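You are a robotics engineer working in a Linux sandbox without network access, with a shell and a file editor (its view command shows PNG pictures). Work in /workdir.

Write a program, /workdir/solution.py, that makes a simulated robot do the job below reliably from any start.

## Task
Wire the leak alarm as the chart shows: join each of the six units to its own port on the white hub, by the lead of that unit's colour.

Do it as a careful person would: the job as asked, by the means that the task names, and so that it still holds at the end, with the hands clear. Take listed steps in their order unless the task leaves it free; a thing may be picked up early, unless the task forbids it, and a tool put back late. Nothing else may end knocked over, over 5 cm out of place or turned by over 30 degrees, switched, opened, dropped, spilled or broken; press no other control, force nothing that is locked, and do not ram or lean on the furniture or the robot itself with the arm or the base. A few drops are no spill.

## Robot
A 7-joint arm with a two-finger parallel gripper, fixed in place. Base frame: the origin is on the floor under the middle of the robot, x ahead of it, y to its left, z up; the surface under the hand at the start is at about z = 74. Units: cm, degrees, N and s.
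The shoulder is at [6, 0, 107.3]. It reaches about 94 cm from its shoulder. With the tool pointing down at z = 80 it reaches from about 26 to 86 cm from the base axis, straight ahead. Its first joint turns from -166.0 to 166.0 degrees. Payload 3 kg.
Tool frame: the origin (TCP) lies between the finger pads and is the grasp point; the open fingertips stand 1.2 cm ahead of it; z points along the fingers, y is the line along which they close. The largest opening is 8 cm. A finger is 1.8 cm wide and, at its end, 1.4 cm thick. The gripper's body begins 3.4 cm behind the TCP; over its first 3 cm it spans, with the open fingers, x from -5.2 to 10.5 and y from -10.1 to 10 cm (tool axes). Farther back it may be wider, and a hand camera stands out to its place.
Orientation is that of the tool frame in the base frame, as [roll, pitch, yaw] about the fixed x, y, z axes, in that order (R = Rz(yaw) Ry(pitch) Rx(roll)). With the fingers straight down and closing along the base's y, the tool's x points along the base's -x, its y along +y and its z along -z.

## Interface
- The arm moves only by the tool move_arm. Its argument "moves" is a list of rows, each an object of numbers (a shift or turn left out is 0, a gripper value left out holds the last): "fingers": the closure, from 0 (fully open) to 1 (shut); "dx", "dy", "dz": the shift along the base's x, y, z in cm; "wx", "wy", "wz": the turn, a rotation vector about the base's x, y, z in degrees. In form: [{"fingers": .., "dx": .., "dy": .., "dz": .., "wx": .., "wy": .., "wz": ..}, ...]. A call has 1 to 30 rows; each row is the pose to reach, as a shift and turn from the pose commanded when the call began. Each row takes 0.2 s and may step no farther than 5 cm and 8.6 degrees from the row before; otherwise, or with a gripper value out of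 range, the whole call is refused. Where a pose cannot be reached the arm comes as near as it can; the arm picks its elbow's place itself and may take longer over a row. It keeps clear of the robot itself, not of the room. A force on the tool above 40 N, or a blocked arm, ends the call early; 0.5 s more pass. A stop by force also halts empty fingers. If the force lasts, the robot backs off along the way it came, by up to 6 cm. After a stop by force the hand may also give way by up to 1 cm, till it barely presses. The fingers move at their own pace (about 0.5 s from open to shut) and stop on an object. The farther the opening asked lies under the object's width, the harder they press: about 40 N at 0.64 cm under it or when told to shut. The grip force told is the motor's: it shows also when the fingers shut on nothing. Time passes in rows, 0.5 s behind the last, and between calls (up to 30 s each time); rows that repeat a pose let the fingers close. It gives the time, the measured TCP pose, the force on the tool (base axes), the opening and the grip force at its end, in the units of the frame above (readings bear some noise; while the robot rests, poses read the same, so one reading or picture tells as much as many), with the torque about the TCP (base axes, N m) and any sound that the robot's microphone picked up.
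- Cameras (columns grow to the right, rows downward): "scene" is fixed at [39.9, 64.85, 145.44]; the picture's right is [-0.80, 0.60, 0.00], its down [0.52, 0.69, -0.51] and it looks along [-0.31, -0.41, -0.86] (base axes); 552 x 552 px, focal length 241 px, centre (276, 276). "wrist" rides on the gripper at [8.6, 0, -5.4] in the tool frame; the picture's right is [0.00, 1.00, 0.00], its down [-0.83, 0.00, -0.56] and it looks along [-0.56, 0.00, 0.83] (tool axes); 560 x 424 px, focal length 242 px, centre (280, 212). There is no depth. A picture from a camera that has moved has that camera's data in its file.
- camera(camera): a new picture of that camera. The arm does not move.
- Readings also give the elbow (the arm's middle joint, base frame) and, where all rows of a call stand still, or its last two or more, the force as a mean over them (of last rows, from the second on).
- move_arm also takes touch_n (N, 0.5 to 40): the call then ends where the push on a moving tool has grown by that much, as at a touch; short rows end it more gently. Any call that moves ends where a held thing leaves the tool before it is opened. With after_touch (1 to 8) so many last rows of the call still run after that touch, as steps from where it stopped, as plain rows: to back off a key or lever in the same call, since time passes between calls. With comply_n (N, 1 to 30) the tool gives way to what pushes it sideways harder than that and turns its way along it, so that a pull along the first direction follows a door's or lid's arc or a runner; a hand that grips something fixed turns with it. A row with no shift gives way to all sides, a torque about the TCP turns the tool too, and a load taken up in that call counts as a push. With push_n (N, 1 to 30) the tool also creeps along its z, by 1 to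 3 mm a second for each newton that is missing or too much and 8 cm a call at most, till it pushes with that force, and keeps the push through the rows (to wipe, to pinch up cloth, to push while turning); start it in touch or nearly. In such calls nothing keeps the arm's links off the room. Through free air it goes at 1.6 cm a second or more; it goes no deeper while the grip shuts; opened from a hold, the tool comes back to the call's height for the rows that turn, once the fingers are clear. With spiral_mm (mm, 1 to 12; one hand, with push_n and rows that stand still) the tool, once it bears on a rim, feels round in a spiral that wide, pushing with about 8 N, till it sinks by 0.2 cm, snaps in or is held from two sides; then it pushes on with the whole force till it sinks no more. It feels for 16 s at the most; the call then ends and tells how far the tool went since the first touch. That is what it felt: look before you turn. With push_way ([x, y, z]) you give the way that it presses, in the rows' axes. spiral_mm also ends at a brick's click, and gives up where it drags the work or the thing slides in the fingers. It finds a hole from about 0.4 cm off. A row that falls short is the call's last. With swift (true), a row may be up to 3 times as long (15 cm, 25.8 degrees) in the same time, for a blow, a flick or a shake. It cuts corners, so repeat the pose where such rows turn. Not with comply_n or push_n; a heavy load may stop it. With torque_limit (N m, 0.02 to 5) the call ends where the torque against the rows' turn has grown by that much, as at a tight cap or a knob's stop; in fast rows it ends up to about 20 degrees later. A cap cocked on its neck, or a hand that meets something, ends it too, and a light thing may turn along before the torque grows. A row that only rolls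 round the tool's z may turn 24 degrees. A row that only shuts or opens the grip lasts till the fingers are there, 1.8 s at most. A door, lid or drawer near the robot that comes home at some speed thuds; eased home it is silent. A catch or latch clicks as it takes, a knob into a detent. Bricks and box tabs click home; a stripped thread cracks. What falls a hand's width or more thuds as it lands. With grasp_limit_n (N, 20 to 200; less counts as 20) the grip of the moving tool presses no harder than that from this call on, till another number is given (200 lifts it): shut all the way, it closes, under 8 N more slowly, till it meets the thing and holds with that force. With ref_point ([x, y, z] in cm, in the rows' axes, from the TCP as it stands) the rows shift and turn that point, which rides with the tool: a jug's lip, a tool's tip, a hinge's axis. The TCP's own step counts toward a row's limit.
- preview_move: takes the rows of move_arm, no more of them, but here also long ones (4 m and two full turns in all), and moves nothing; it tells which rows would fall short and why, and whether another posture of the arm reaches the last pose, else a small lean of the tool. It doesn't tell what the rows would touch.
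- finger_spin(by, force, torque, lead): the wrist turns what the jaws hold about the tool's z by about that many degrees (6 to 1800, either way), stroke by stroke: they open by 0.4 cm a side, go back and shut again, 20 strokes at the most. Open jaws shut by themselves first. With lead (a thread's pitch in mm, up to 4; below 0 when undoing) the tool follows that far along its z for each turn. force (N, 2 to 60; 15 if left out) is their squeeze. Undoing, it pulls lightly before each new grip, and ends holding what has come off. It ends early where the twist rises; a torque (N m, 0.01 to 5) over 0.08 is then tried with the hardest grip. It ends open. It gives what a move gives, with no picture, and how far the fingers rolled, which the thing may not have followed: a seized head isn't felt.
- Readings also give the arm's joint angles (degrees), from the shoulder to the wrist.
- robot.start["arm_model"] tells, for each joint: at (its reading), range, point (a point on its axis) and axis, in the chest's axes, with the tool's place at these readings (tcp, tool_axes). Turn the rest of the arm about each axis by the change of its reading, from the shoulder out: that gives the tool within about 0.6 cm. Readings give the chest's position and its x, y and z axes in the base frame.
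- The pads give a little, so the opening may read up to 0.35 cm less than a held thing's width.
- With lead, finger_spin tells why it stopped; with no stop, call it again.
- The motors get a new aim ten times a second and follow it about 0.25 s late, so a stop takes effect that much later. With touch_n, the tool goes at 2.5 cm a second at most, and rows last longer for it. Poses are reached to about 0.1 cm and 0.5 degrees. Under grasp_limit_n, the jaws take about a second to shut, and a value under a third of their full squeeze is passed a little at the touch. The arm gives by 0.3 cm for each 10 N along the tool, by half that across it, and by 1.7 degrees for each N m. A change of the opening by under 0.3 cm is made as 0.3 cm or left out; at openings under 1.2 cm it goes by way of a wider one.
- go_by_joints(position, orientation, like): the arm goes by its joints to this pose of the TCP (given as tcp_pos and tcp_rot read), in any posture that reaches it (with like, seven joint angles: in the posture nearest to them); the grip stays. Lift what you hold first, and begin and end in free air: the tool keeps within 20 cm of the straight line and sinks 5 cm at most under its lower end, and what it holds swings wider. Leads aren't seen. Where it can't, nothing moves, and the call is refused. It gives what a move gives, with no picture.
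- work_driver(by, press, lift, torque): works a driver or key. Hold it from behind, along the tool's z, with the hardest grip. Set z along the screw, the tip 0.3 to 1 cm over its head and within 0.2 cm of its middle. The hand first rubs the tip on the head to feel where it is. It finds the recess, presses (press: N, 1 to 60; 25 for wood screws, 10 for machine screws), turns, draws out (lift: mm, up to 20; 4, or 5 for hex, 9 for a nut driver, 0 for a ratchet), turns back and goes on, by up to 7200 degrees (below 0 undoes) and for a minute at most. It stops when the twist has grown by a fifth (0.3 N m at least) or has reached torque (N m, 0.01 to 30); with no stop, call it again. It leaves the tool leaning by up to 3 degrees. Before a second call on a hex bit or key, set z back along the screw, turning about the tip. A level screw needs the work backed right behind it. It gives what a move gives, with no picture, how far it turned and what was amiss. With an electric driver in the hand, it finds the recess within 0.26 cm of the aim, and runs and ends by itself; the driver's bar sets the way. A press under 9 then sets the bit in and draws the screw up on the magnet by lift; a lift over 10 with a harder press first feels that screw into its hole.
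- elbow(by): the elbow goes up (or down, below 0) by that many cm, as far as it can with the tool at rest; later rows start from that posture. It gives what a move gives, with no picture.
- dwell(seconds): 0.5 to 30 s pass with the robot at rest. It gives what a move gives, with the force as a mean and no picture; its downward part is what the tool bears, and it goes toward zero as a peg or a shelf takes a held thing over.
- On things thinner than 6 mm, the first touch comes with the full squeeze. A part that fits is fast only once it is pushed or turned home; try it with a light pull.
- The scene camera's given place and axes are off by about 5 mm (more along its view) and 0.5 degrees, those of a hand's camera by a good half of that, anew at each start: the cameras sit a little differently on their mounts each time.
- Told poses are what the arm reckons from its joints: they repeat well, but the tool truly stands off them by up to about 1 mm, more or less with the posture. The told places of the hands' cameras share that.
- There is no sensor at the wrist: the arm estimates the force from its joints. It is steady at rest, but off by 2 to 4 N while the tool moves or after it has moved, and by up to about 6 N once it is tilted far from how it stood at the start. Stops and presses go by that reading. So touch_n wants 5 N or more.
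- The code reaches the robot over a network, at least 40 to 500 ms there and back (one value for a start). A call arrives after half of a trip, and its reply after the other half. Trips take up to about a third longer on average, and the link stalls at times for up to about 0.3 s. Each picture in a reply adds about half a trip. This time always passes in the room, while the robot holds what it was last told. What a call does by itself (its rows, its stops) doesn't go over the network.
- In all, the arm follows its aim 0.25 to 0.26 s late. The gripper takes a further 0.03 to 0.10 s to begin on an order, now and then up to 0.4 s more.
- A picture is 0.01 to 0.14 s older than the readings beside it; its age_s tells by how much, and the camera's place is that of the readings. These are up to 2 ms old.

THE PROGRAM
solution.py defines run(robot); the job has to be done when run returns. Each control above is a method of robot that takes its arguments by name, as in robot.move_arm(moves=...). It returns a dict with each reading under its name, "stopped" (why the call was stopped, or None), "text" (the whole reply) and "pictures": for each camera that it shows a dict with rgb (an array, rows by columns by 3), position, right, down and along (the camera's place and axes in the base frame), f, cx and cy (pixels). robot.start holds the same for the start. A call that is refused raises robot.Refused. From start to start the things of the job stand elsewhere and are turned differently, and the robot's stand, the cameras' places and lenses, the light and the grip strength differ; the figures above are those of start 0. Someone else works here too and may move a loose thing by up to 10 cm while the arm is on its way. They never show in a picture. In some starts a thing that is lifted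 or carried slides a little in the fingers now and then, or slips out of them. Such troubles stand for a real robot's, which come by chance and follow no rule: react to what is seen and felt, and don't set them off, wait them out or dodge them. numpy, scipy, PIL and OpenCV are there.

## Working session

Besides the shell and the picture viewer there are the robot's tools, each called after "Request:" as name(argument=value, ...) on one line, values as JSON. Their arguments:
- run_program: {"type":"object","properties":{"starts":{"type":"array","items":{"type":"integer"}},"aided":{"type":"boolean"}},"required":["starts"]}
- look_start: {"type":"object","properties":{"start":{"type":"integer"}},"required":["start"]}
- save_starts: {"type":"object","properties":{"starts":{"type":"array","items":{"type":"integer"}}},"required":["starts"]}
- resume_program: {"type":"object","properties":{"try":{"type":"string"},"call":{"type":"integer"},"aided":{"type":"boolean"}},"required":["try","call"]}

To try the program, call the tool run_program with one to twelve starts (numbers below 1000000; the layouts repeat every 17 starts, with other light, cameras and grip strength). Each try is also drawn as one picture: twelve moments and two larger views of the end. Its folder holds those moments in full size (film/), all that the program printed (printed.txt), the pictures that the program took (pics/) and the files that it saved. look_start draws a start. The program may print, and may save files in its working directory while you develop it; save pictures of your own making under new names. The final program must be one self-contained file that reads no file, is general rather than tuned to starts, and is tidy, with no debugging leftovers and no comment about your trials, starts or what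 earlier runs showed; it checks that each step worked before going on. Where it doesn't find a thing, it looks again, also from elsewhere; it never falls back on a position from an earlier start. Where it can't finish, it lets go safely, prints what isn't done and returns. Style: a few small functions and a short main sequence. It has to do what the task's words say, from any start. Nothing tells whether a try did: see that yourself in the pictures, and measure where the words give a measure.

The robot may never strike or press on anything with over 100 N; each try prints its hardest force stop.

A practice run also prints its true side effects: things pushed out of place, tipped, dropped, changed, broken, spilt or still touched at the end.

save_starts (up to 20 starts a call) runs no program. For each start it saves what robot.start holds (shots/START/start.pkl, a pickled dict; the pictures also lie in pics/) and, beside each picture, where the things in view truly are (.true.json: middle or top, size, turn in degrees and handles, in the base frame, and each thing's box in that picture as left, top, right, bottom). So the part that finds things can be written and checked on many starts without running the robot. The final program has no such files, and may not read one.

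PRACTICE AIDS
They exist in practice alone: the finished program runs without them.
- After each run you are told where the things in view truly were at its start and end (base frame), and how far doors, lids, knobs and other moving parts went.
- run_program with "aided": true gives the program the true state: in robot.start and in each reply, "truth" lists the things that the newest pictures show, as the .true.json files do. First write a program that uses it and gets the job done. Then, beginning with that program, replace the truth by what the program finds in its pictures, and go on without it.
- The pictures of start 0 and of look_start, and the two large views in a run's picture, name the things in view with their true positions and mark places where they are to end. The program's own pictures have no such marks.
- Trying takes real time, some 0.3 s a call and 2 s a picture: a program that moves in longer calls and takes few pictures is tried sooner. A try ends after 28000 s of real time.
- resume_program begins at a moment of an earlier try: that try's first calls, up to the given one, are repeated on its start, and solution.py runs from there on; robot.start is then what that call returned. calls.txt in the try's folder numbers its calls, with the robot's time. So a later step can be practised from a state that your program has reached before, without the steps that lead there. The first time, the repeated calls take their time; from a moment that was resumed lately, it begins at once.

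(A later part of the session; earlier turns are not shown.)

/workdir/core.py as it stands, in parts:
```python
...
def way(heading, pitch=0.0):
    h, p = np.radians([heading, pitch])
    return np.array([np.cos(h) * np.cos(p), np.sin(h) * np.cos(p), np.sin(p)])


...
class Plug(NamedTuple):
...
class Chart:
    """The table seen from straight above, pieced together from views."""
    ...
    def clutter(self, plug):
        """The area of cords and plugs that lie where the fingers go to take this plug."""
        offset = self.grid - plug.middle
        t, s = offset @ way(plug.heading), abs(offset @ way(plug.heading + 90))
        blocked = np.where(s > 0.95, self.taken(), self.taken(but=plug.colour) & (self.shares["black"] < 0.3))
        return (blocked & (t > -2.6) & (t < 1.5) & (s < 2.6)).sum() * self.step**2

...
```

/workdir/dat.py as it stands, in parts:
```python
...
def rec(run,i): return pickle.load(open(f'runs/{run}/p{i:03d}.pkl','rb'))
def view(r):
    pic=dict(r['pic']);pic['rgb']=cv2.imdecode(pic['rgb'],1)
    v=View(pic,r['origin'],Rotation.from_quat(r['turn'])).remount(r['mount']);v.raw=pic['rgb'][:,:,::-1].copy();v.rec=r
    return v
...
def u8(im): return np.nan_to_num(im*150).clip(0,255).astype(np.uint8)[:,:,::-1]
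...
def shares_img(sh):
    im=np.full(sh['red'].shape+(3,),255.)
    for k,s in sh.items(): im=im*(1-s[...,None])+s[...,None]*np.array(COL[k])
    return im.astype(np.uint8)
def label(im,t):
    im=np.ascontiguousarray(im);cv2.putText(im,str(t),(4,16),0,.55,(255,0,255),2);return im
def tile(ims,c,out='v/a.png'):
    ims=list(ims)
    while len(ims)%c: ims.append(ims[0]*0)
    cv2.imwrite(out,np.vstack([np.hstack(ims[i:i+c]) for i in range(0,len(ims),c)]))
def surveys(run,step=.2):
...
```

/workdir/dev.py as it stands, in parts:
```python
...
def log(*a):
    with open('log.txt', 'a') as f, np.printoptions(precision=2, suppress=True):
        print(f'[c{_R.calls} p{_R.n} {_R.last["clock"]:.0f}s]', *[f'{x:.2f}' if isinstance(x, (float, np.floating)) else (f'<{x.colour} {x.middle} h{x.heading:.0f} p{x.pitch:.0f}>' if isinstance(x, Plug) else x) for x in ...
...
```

Request:
run_program(starts=[8,1], aided=true)

```text
start 8: the program ran to its end; ended at 734 s after 393 calls; force stops 0; side effects: none; picture: runs/009_start8/film.png
truly, at the start (base frame, cm): blue lead middle [24.9, 43.2, 74.2]; blue plug middle [32.2, 54.3, 74.6], turned -43.0 degrees; blue plug middle [35.4, 51.3, 74.6], turned -43.0 degrees; green lead middle [3.9, 70.7, 74.2]; yellow lead middle [62.4, 15.7, 74.2]; yellow plug middle [61.6, 28.9, 74.6], turned -6.0 degrees; yellow plug middle [66.0, 28.4, 74.6], turned -6.0 degrees; red lead middle [34.8, 33.6, 74.2]; red plug middle [40.2, 45.4, 74.6], turned -34.0 degrees; red plug middle [43.9, 42.9, 74.6], turned -34.0 degrees; purple lead middle [15.1, 49.3, 74.2]; purple plug middle [23.4, 59.4, 74.6], turned -49.0 degrees; purple plug middle [26.2, 56.0, 74.6], turned -49.0 degrees; black lead middle [44.0, 22.5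, 74.2]; black plug middle [44.3, 35.5, 74.6], turned -11.0 degrees; black plug middle [48.6, 34.7, 74.6], turned -11.0 degrees
truly, at the end (base frame, cm): blue lead middle [24.9, 43.2, 74.2]; blue plug middle [32.2, 54.3, 74.6], turned -43.0 degrees; blue plug middle [35.4, 51.3, 74.6], turned -43.0 degrees; green lead middle [3.9, 70.7, 74.2]; yellow lead middle [62.4, 15.7, 74.2]; yellow plug middle [61.6, 28.9, 74.6], turned -6.0 degrees; yellow plug middle [66.0, 28.4, 74.6], turned -6.0 degrees; red lead middle [40.7, 40.9, 76.1]; red plug middle [45.4, 53.6, 78.8], turned -45.0 degrees; red plug middle [53.1, 45.9, 78.8], turned -44.0 degrees; purple lead middle [15.1, 49.3, 74.2]; purple plug middle [26.2, 56.0, 74.6], turned -49.0 degrees; black lead middle [54.0, 21.7, 75.0]; black plug middle [50.8, 29.2, 74.6], turned -41.0 degrees; black plug middle [63.7, 35.3, 78.8], turned -44.0 degrees

start 1: the program ran to its end; ended at 983 s after 438 calls; force stops 0; side effects: none; picture: runs/009_start1/film.png
truly, at the start (base frame, cm): blue lead middle [34.0, 42.8, 74.2]; blue plug middle [41.7, 53.7, 74.6], turned -45.0 degrees; blue plug middle [44.8, 50.6, 74.6], turned -45.0 degrees; green lead middle [12.1, 55.0, 74.4]; green plug middle [12.6, 68.3, 74.6], turned -16.0 degrees; green plug middle [16.8, 67.3, 74.6], turned -11.0 degrees; yellow lead middle [56.6, 12.6, 74.2]; yellow plug middle [57.3, 25.9, 74.6], turned -13.0 degrees; yellow plug middle [61.6, 24.9, 74.6], turned -13.0 degrees; red lead middle [39.8, 28.7, 74.2]; red plug middle [45.2, 40.6, 74.6], turned -34.0 degrees; red plug middle [48.9, 38.1, 74.6], turned -34.0 degrees; purple lead middle [13.1, 53.5, 74.4]; purple plug middle [23.6, 60.5, 74.6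], turned -72.0 degrees; purple plug middle [26.2, 56.5, 74.6], turned -69.0 degrees; black lead middle [48.7, 24.3, 74.2]
truly, at the end (base frame, cm): blue lead middle [34.0, 42.8, 74.2]; blue plug middle [41.7, 53.7, 74.6], turned -45.0 degrees; blue plug middle [44.8, 50.6, 74.6], turned -45.0 degrees; green lead middle [12.1, 55.0, 74.4]; green plug middle [12.6, 68.3, 74.6], turned -16.0 degrees; green plug middle [16.7, 67.3, 74.6], turned -11.0 degrees; yellow lead middle [32.3, 51.1, 76.0]; yellow plug middle [43.2, 56.2, 78.8], turned -45.0 degrees; yellow plug middle [35.5, 63.8, 78.8], turned -45.0 degrees; red lead middle [44.6, 37.1, 76.0]; red plug middle [48.9, 50.1, 78.8], turned -45.0 degrees; red plug middle [56.6, 42.4, 78.8], turned -45.0 degrees; purple lead middle [13.1, 53.5, 74.4]; purple plug middle [23.6, 60.4, 74.6], turned -72.0 degrees; purple plug middle [26.2, 56.4, 74.6], turned -69.0 degrees; black lead middle [57.1, 18.7, 76.4]
```

```bash
cd /workdir; cut -c1-200 runs/009_start8/log.txt | head -75
```

```text
[c20 p10 25s] NEXT red unit <red [-10.75  -6.3    0.6 ] h10 p0> <red [ -9.85 -10.5    0.6 ] h10 p0>
[c22 p11 33s] top <red [-10.17 -10.67   0.63] h11 p-0> 0.04 0.13 True
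[c24 p12 36s] two <red [-10.19 -10.67   0.57] h11 p9> 0.08 <red [-11.01  -6.23   0.59] h11 p0> <red [-10.18 -10.62   0.59] h11 p0>
[c27 p12 41s] take 0.04 1.08 31.80
[c29 p13 46s] hang [-14.01 -10.71  51.96] <red [-13.22 -10.54  50.99] h11 p0>
[c32 p13 54s] spot [-18.55  -7.5    0.  ]
[c36 p15 57s] pre unit [ -4.17 -15.01   5.8 ] [ 2.27  0.   -1.  ] <red [ -3.33 -14.96   4.89] h-0 p0>
[c37 p15 59s] touch [-0.54 -0.01  0.01] [ 4.38  0.13 -0.3 ]
[c38 p15 61s]   . connect heard: snap
[c38 p15 61s] push {'push_n': 18} [-0.11 -0.   -0.02] [-15.48   1.95   1.1 ] 1.08
[c46 p18 73s] NEXT red port <red [-18.4   -6.75   0.6 ] h30 p0> <red [-19.45 -24.75   0.6 ] h-140 p0>
[c48 p19 81s] top <red [-18.58  -6.8    0.63] h33 p-0> 0.04 0.12 True
[c50 p20 84s] two <red [-18.59  -6.8    0.51] h33 p9> 0.08 <red [-18.59  -6.69   0.59] h32 p0> <red [ -1.56 -15.03   4.89] h1 p-2>
[c53 p20 89s] take -0.01 1.08 31.50
[c58 p22 95s] pre port [-4.12 -4.24  5.85] [ 2.25  0.   -0.96] <red [-3.16 -4.21  4.89] h-0 p0> <red [ -1.56 -15.03   4.79] h1 p-1>
[c59 p22 97s] touch [-0.7   0.04  0.03] [ 2.76 -0.08 -0.2 ]
[c60 p22 98s] push {'push_n': 18} [-0.35  0.    0.  ] [-13.79  -0.03   2.4 ] 1.08
[c61 p22 100s]   . connect heard: snap
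[c61 p22 100s] push {'push_n': 30} [-0.06  0.02 -0.03] [-27.79  -1.55   2.3 ] 1.08
[c69 p25 112s] NEXT black unit <black [-12.25 -19.65   0.6 ] h30 p0> <black [-15.25 -16.5    0.6 ] h30 p0>
[c71 p26 120s] top <black [-12.68 -19.88   0.69] h34 p-0> 0.05 0.00 True
[c73 p27 123s] two <black [-12.89 -20.02   0.38] h34 p11> 0.07 <black [-15.22 -16.03   0.59] h34 p0> <black [-12.68 -19.71   0.59] h34 p0>
[c76 p27 128s] take -0.03 1.08 31.90
[c78 p28 133s] hang [-14.02 -20.49  52.04] <black [-13.11 -19.85  51.09] h34 p0>
[c81 p28 142s] spot [-15.55 -25.5    0.  ]
[c85 p30 145s] pre unit [ -4.25 -30.12   5.73] [ 2.27  0.   -0.93] <black [ -3.09 -30.09   4.89] h-0 p0>
[c86 p30 147s] touch [-1.07  0.07 -0.01] [ 1.55 -1.28 -0.9 ]
[c87 p30 148s] push {'push_n': 18} [-0.86  0.05  0.  ] [-17.31   3.65   0.3 ] 1.08
[c88 p30 150s]   . connect heard: snap
[c88 p30 150s] push {'push_n': 30} [-0.23  0.1  -0.1 ] [-25.93   6.37   0.9 ] 1.08
[c96 p33 162s] NEXT black port <black [-14.95 -25.35   0.6 ] h0 p0> <black [-34.75  18.75   0.6 ] h-90 p0>
[c98 p34 169s] top <black [-41.18  11.99   0.67] h-83 p0> 0.09 1.23 True
[c100 p35 171s] shift black [-41.18  11.99   0.67] Pose(place=array([-39.5 ,  23.03,   1.27]), heading=np.int64(435), tilt=0) 180 [-15.55 -25.5    0.  ]
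[c104 p35 181s] take -0.03 0.00 24.80
[c104 p35 181s] SETBACK the fingers did not close on the lead None
[c112 p38 193s] NEXT black port <black [-14.8  -25.35   0.6 ] h0 p0> <black [-34.75  18.75   0.6 ] h-90 p0>
[c114 p39 201s] top <black [-41.21  12.     0.66] h-83 p1> 0.09 1.29 True
[c116 p40 203s] shift black [-41.21  12.     0.66] Pose(place=array([-39.45,  22.96,   1.27]), heading=np.int64(300), tilt=0) 0 [-15.55 -25.5    0.  ]
[c120 p40 212s] take 0.02 0.00 25.20
[c120 p40 212s] SETBACK the fingers did not close on the lead None
[c128 p43 224s] NEXT black port <black [-14.8  -25.35   0.6 ] h0 p0> <black [-34.75  18.9    0.6 ] h-90 p0>
[c130 p44 231s] top <black [-41.19  12.11   0.67] h-83 p0> 0.09 1.21 True
[c132 p45 233s] shift black [-41.19  12.11   0.67] Pose(place=array([-39.43,  23.07,   1.27]), heading=np.int64(300), tilt=0) 0 [-15.55 -25.5    0.  ]
[c136 p45 242s] take 0.05 0.00 24.80
[c136 p45 242s] SETBACK the fingers did not close on the lead None
[c144 p48 255s] NEXT black port <black [-14.8  -25.35   0.6 ] h0 p0> <black [-34.75  18.75   0.6 ] h-90 p0>
[c146 p49 262s] top <black [-41.2   12.     0.68] h-83 p0> 0.10 1.34 True
[c148 p50 264s] shift black [-41.2   12.     0.68] Pose(place=array([-39.44,  22.96,   1.27]), heading=np.int64(300), tilt=0) 0 [-15.55 -25.5    0.  ]
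[c152 p50 273s] take -0.00 0.00 25.60
[c152 p50 273s] SETBACK the fingers did not close on the lead None
[c160 p53 285s] NEXT black port <black [-14.95 -25.35   0.6 ] h0 p0> <black [-34.75  18.75   0.6 ] h-90 p0>
[c162 p54 293s] top <black [-41.16  12.     0.68] h-82 p0> 0.09 1.24 True
[c164 p55 295s] shift black [-41.16  12.     0.68] Pose(place=array([-39.4 ,  22.96,   1.27]), heading=np.int64(300), tilt=0) 0 [-15.55 -25.5    0.  ]
[c168 p55 304s] take 0.02 0.00 24.80
[c168 p55 304s] SETBACK the fingers did not close on the lead None
[c176 p58 316s] NEXT black port <black [-14.8  -25.35   0.6 ] h0 p0> <black [-34.75  18.75   0.6 ] h-90 p0>
[c178 p59 324s] top <black [-41.21  12.     0.67] h-84 p1> 0.10 1.21 True
[c180 p60 326s] shift black [-41.21  12.     0.67] Pose(place=array([-39.45,  22.88,   1.27]), heading=np.int64(300), tilt=0) 0 [-15.55 -25.5    0.  ]
[c184 p60 335s] take -0.02 0.00 25.70
[c184 p60 335s] SETBACK the fingers did not close on the lead None
[c192 p63 347s] NEXT black port <black [-14.8  -25.35   0.6 ] h0 p0> <black [-34.75  18.9    0.6 ] h-90 p0>
[c194 p64 355s] top <black [-41.23  12.12   0.67] h-84 p0> 0.10 0.84 True
[c196 p65 357s] shift black [-41.23  12.12   0.67] Pose(place=array([-39.47,  23.08,   1.27]), heading=np.int64(300), tilt=0) 0 [-15.55 -25.5    0.  ]
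[c200 p65 366s] take -0.05 0.00 25.30
[c200 p65 366s] SETBACK the fingers did not close on the lead None
[c208 p68 378s] NEXT black port <black [-14.8  -25.35   0.6 ] h0 p0> <black [-34.75  18.9    0.6 ] h-90 p0>
[c210 p69 386s] top <black [-41.2   12.13   0.68] h-83 p1> 0.09 1.25 True
[c212 p70 388s] shift black [-41.2   12.13   0.68] Pose(place=array([-39.44,  23.17,   1.27]), heading=np.int64(420), tilt=0) 180 [-15.55 -25.5    0.  ]
[c216 p70 396s] take -0.04 0.00 25.10
[c216 p70 396s] SETBACK the fingers did not close on the lead None
[c224 p73 408s] NEXT black port <black [-14.8  -25.35   0.6 ] h0 p0> <black [-34.75  18.9    0.6 ] h-90 p0>
[c226 p74 416s] top <black [-41.23  12.14   0.68] h-83 p0> 0.10 1.36 True
[c228 p75 418s] shift black [-41.23  12.14   0.68] Pose(place=array([-39.39,  23.1 ,   1.27]), heading=np.int64(300), tilt=0) 0 [-15.55 -25.5    0.  ]
[c230 p75 423s]   . take stopped in row 1: the arm was blocked (arm near the robot's body); the commanded pose is now the measured one
[c232 p75 427s] take 0.01 0.00 24.90
```

```bash
cd /workdir && grep -v -e ' two ' -e ' hang ' -e ' pre ' -e 'heard' runs/009_start1/log.txt | cut -c1-170 | head -62; cat > sv.py <<'E'
from dat import *
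ims=[]
for a in sys.argv[1:]:
    r,_,sel=a.partition(':'); S=surveys(r)
    ims+=[S[int(i)] for i in sel.split(',')] if sel else S
tile(ims,3)
E
python sv.py 009_start8:0,1,2,3 009_start1:0,1,2,3,4,5,6,-1
```

```text
[c20 p10 28s] NEXT red unit <red [-10.6   -8.25   0.6 ] h10 p0> <red [ -9.85 -12.6    0.6 ] h10 p0>
[c22 p11 36s] top <red [-10.04 -12.61   0.63] h11 p-0> 0.05 0.00 True
[c27 p12 45s] take 0.04 1.07 35.00
[c32 p13 59s] spot [-17.05 -10.5    0.  ]
[c37 p15 65s] touch [-0.62  0.09 -0.02] [ 1.63 -0.07 -0.2 ]
[c38 p15 67s] push {'push_n': 18} [-0.47  0.08  0.  ] [-17.18   1.08   4.6 ] 1.07
[c39 p15 68s] push {'push_n': 30} [-0.01  0.08 -0.1 ] [-30.4    2.02   7.4 ] 1.07
[c47 p18 82s] NEXT red port <red [-16.75  -9.3    0.6 ] h20 p0>
[c49 p19 90s] top <red [-17.    -9.34   0.62] h20 p-0> 0.06 0.00 True
[c54 p20 100s] take 0.09 1.07 34.90
[c60 p22 108s] touch [-0.57  0.09  0.05] [2.48 0.21 0.3 ]
[c61 p22 110s] push {'push_n': 18} [-0.12  0.12 -0.03] [-17.54  -0.97   5.2 ] 1.07
[c69 p25 123s] NEXT yellow unit <yellow [-12.7  -27.15   0.6 ] h30 p0> <yellow [-10.3 -30.9   0.6] h30 p0>
[c71 p26 132s] top <yellow [-10.6  -31.03   0.64] h33 p-0> 0.03 0.00 True
[c76 p27 142s] take 0.03 1.07 35.10
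[c81 p28 162s] spot [-23.05  40.5    0.  ]
[c86 p30 167s] touch [-0.96  0.07 -0.04] [ 3.4   1.27 -0.6 ]
[c87 p30 169s] push {'push_n': 18} [-0.39  0.09 -0.03] [-13.08   0.09   1.4 ] 1.07
[c88 p30 171s] push {'push_n': 30} [-0.13  0.13 -0.09] [-30.62  -2.72   3.8 ] 1.07
[c96 p33 185s] NEXT yellow port <yellow [-23.05  38.7    0.6 ] h70 p0>
[c98 p34 194s] top <yellow [-23.14  38.51   0.62] h71 p-0> 0.06 0.00 True
[c103 p35 204s] take -0.03 1.07 34.70
[c109 p37 215s] touch [-0.47  0.09 -0.04] [ 3.54 -0.15 -0.3 ]
[c110 p37 217s] push {'push_n': 18} [-0.09  0.12 -0.06] [-18.95  -0.68   5.6 ] 1.07
[c118 p40 230s] NEXT black unit <black [ -7.3 -17.7   0.6] h10 p0> <black [ -6.55 -22.05   0.6 ] h10 p0>
[c120 p41 236s] top <black [ -6.87 -22.23   0.62] h10 p-0> 0.09 0.00 True
[c125 p42 245s] take 0.01 1.07 35.00
[c130 p43 261s] spot [-15.55 -48.     0.  ]
[c135 p45 267s] touch [-0.52  0.08 -0.03] [ 1.98 -0.14 -0.2 ]
[c136 p45 269s] push {'push_n': 18} [-0.06  0.06 -0.02] [-16.68   4.83   3.6 ] 1.07
[c144 p48 282s] NEXT black port <black [-16.  -46.2   0.6] h-60 p0> <black [-34.9   17.55   0.6 ] h-90 p0>
[c146 p49 287s] top <black [-41.34  13.46   0.7 ] h93 p-1> 0.11 0.86 True
[c148 p50 290s] shift black [-41.34  13.46   0.7 ] Pose(place=array([-39.58,  24.42,   1.27]), heading=np.int64(285), tilt=0) 0 [-15.55 -48.     0.  ]
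[c152 p50 302s] take 0.03 0.00 27.50
[c152 p50 302s] SETBACK the fingers did not close on the lead None
[c160 p53 317s] NEXT black port <black [-16.   -46.35   0.6 ] h-60 p0> <black [-34.75  17.7    0.6 ] h-90 p0>
[c162 p54 324s] top <black [-41.28  13.6    0.69] h93 p-1> 0.11 1.06 True
[c164 p55 326s] shift black [-41.28  13.6    0.69] Pose(place=array([-39.52,  24.64,   1.27]), heading=np.int64(270), tilt=0) 0 [-15.55 -48.     0.  ]
[c169 p55 344s] take 0.08 0.00 27.00
[c169 p55 344s] SETBACK the fingers did not close on the lead None
[c178 p58 364s] NEXT black port <black [-16.   -46.35   0.6 ] h-60 p0> <black [-34.9   17.55   0.6 ] h-90 p0>
[c180 p59 371s] top <black [-41.28  13.51   0.68] h94 p-1> 0.11 0.86 True
[c182 p60 373s] shift black [-41.28  13.51   0.68] Pose(place=array([-39.52,  24.55,   1.27]), heading=np.int64(435), tilt=0) 180 [-15.55 -48.     0.  ]
[c186 p60 383s] take 0.02 0.00 26.90
[c186 p60 383s] SETBACK the fingers did not close on the lead None
[c194 p63 396s] NEXT black port <black [-16.   -46.35   0.6 ] h-60 p0> <black [-34.6   17.55   0.6 ] h-90 p0>
[c196 p64 404s] top <black [-41.18  13.46   0.69] h93 p-1> 0.11 1.13 True
[c198 p65 406s] shift black [-41.18  13.46   0.69] Pose(place=array([-39.42,  24.5 ,   1.27]), heading=np.int64(435), tilt=0) 180 [-15.55 -48.     0.  ]
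[c202 p65 416s] take 0.07 0.00 27.20
[c202 p65 416s] SETBACK the fingers did not close on the lead None
[c210 p68 429s] NEXT black port <black [-16.  -46.2   0.6] h-60 p0> <black [-34.75  17.7    0.6 ] h-90 p0>
[c212 p69 437s] top <black [-41.24  13.66   0.67] h93 p-1> 0.10 0.89 True
[c214 p70 439s] shift black [-41.24  13.66   0.67] Pose(place=array([-39.48,  24.7 ,   1.27]), heading=np.int64(270), tilt=0) 0 [-15.55 -48.     0.  ]
[c219 p70 455s] take 0.07 0.00 26.80
[c219 p70 455s] SETBACK the fingers did not close on the lead None
[c228 p73 475s] NEXT black port <black [-16.  -46.2   0.6] h-60 p0> <black [-34.6   17.85   0.6 ] h-90 p0>
[c230 p74 482s] top <black [-41.14  13.84   0.68] h94 p-1> 0.10 0.97 True
[c232 p75 484s] shift black [-41.14  13.84   0.68] Pose(place=array([-39.22,  24.88,   1.27]), heading=np.int64(270), tilt=0) 0 [-15.55 -48.     0.  ]
[c237 p75 500s] take 0.02 0.00 27.20
[c237 p75 500s] SETBACK the fingers did not close on the lead None
[c246 p78 520s] NEXT black port <black [-16.  -46.2   0.6] h-60 p0> <black [-34.75  17.55   0.6 ] h-90 p0>
[c248 p79 527s] top <black [-41.23  13.49   0.67] h93 p-1> 0.11 1.08 True
```

View /workdir/v/a.png

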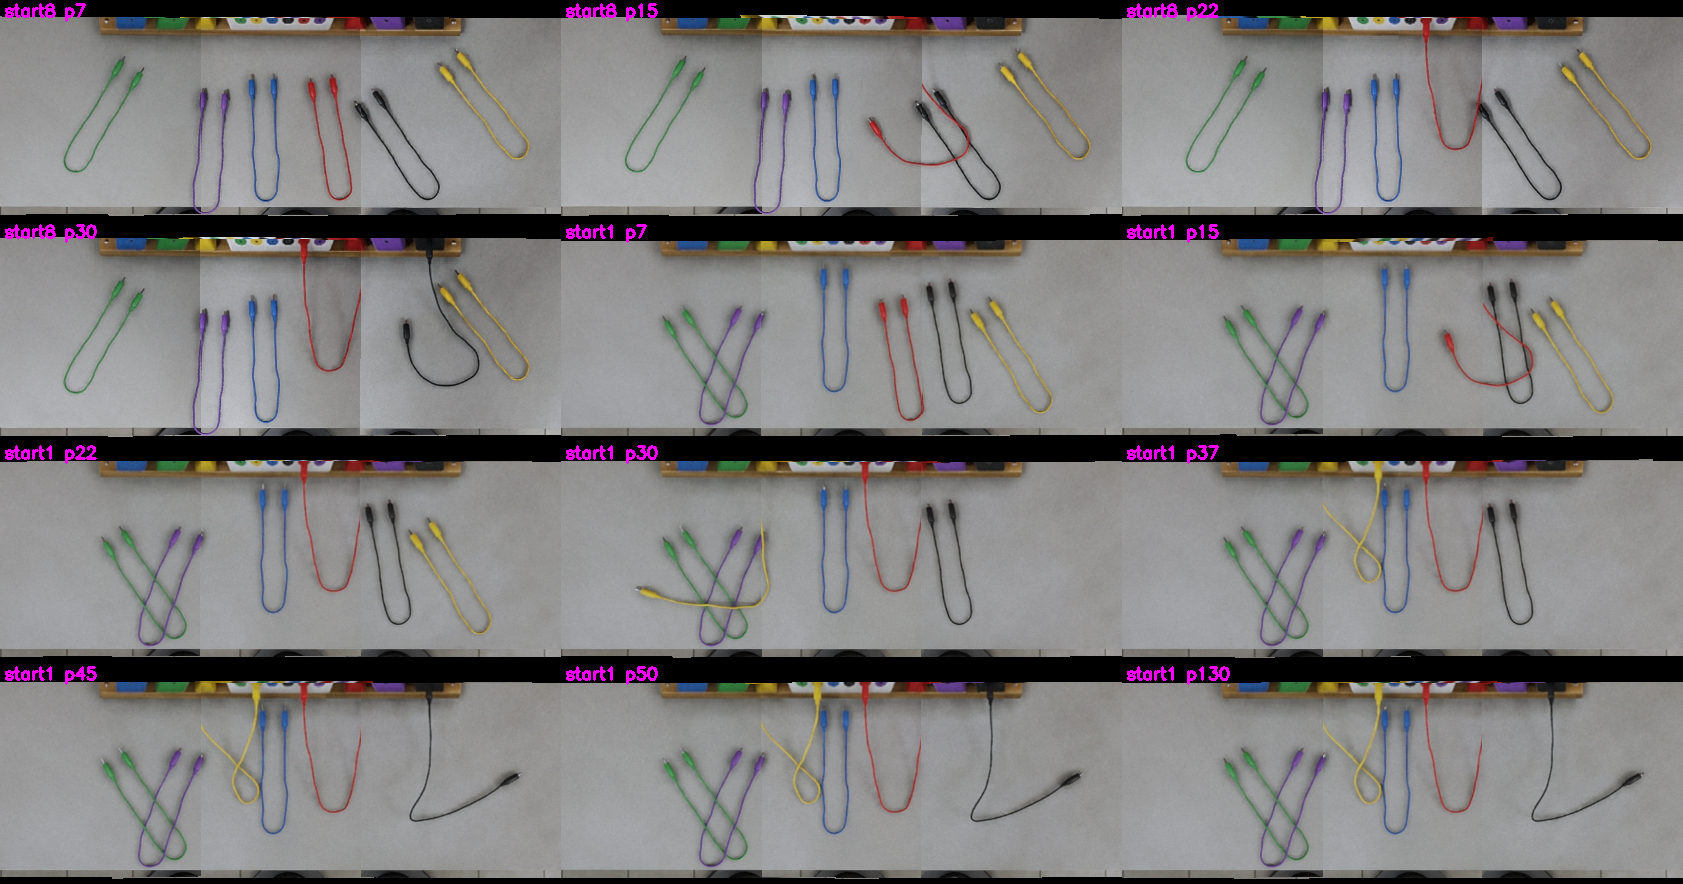

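```bash
cd /workdir
cat > cv.py <<'E'
from dat import *
import re
ims=[]
for a in sys.argv[1:]:
    run,_,sel=a.partition(':')
    L=open(f'runs/{run}/log.txt').read()
    for m in re.finditer(r' p(\d+) \d+s\] top <(\w+) \[([^\]]*)\] h(-?\d+)',L):
        i=int(m[1])-1
        if sel and str(i) not in sel.split(','): continue
        p=Plug(m[2],np.array(m[3].split(),float),float(m[4]))
        c=Chart([view(rec(run,i))],p.middle,7,7,.08)
        a=u8(c.rgb).copy(); b=shares_img(c.shares)
        o=c.grid-p.middle;t,s=o@way(p.heading),abs(o@way(p.heading+90))
        fp=((t>-2.6)&(t<1.5)&(s<2.6)&(s>.95)).astype(np.uint8)
        b[fp-cv2.erode(fp,None)>0]=(255,200,0)
        ims.append(label(np.vstack([a[::-1,::-1],b[::-1,::-1]]),f'{i} {c.clutter(p):.2f}'))
tile(ims,9)
E
python cv.py 009_start8:10,18,25 009_start1:10,18,25,33,40
```

```text
(no output)
```

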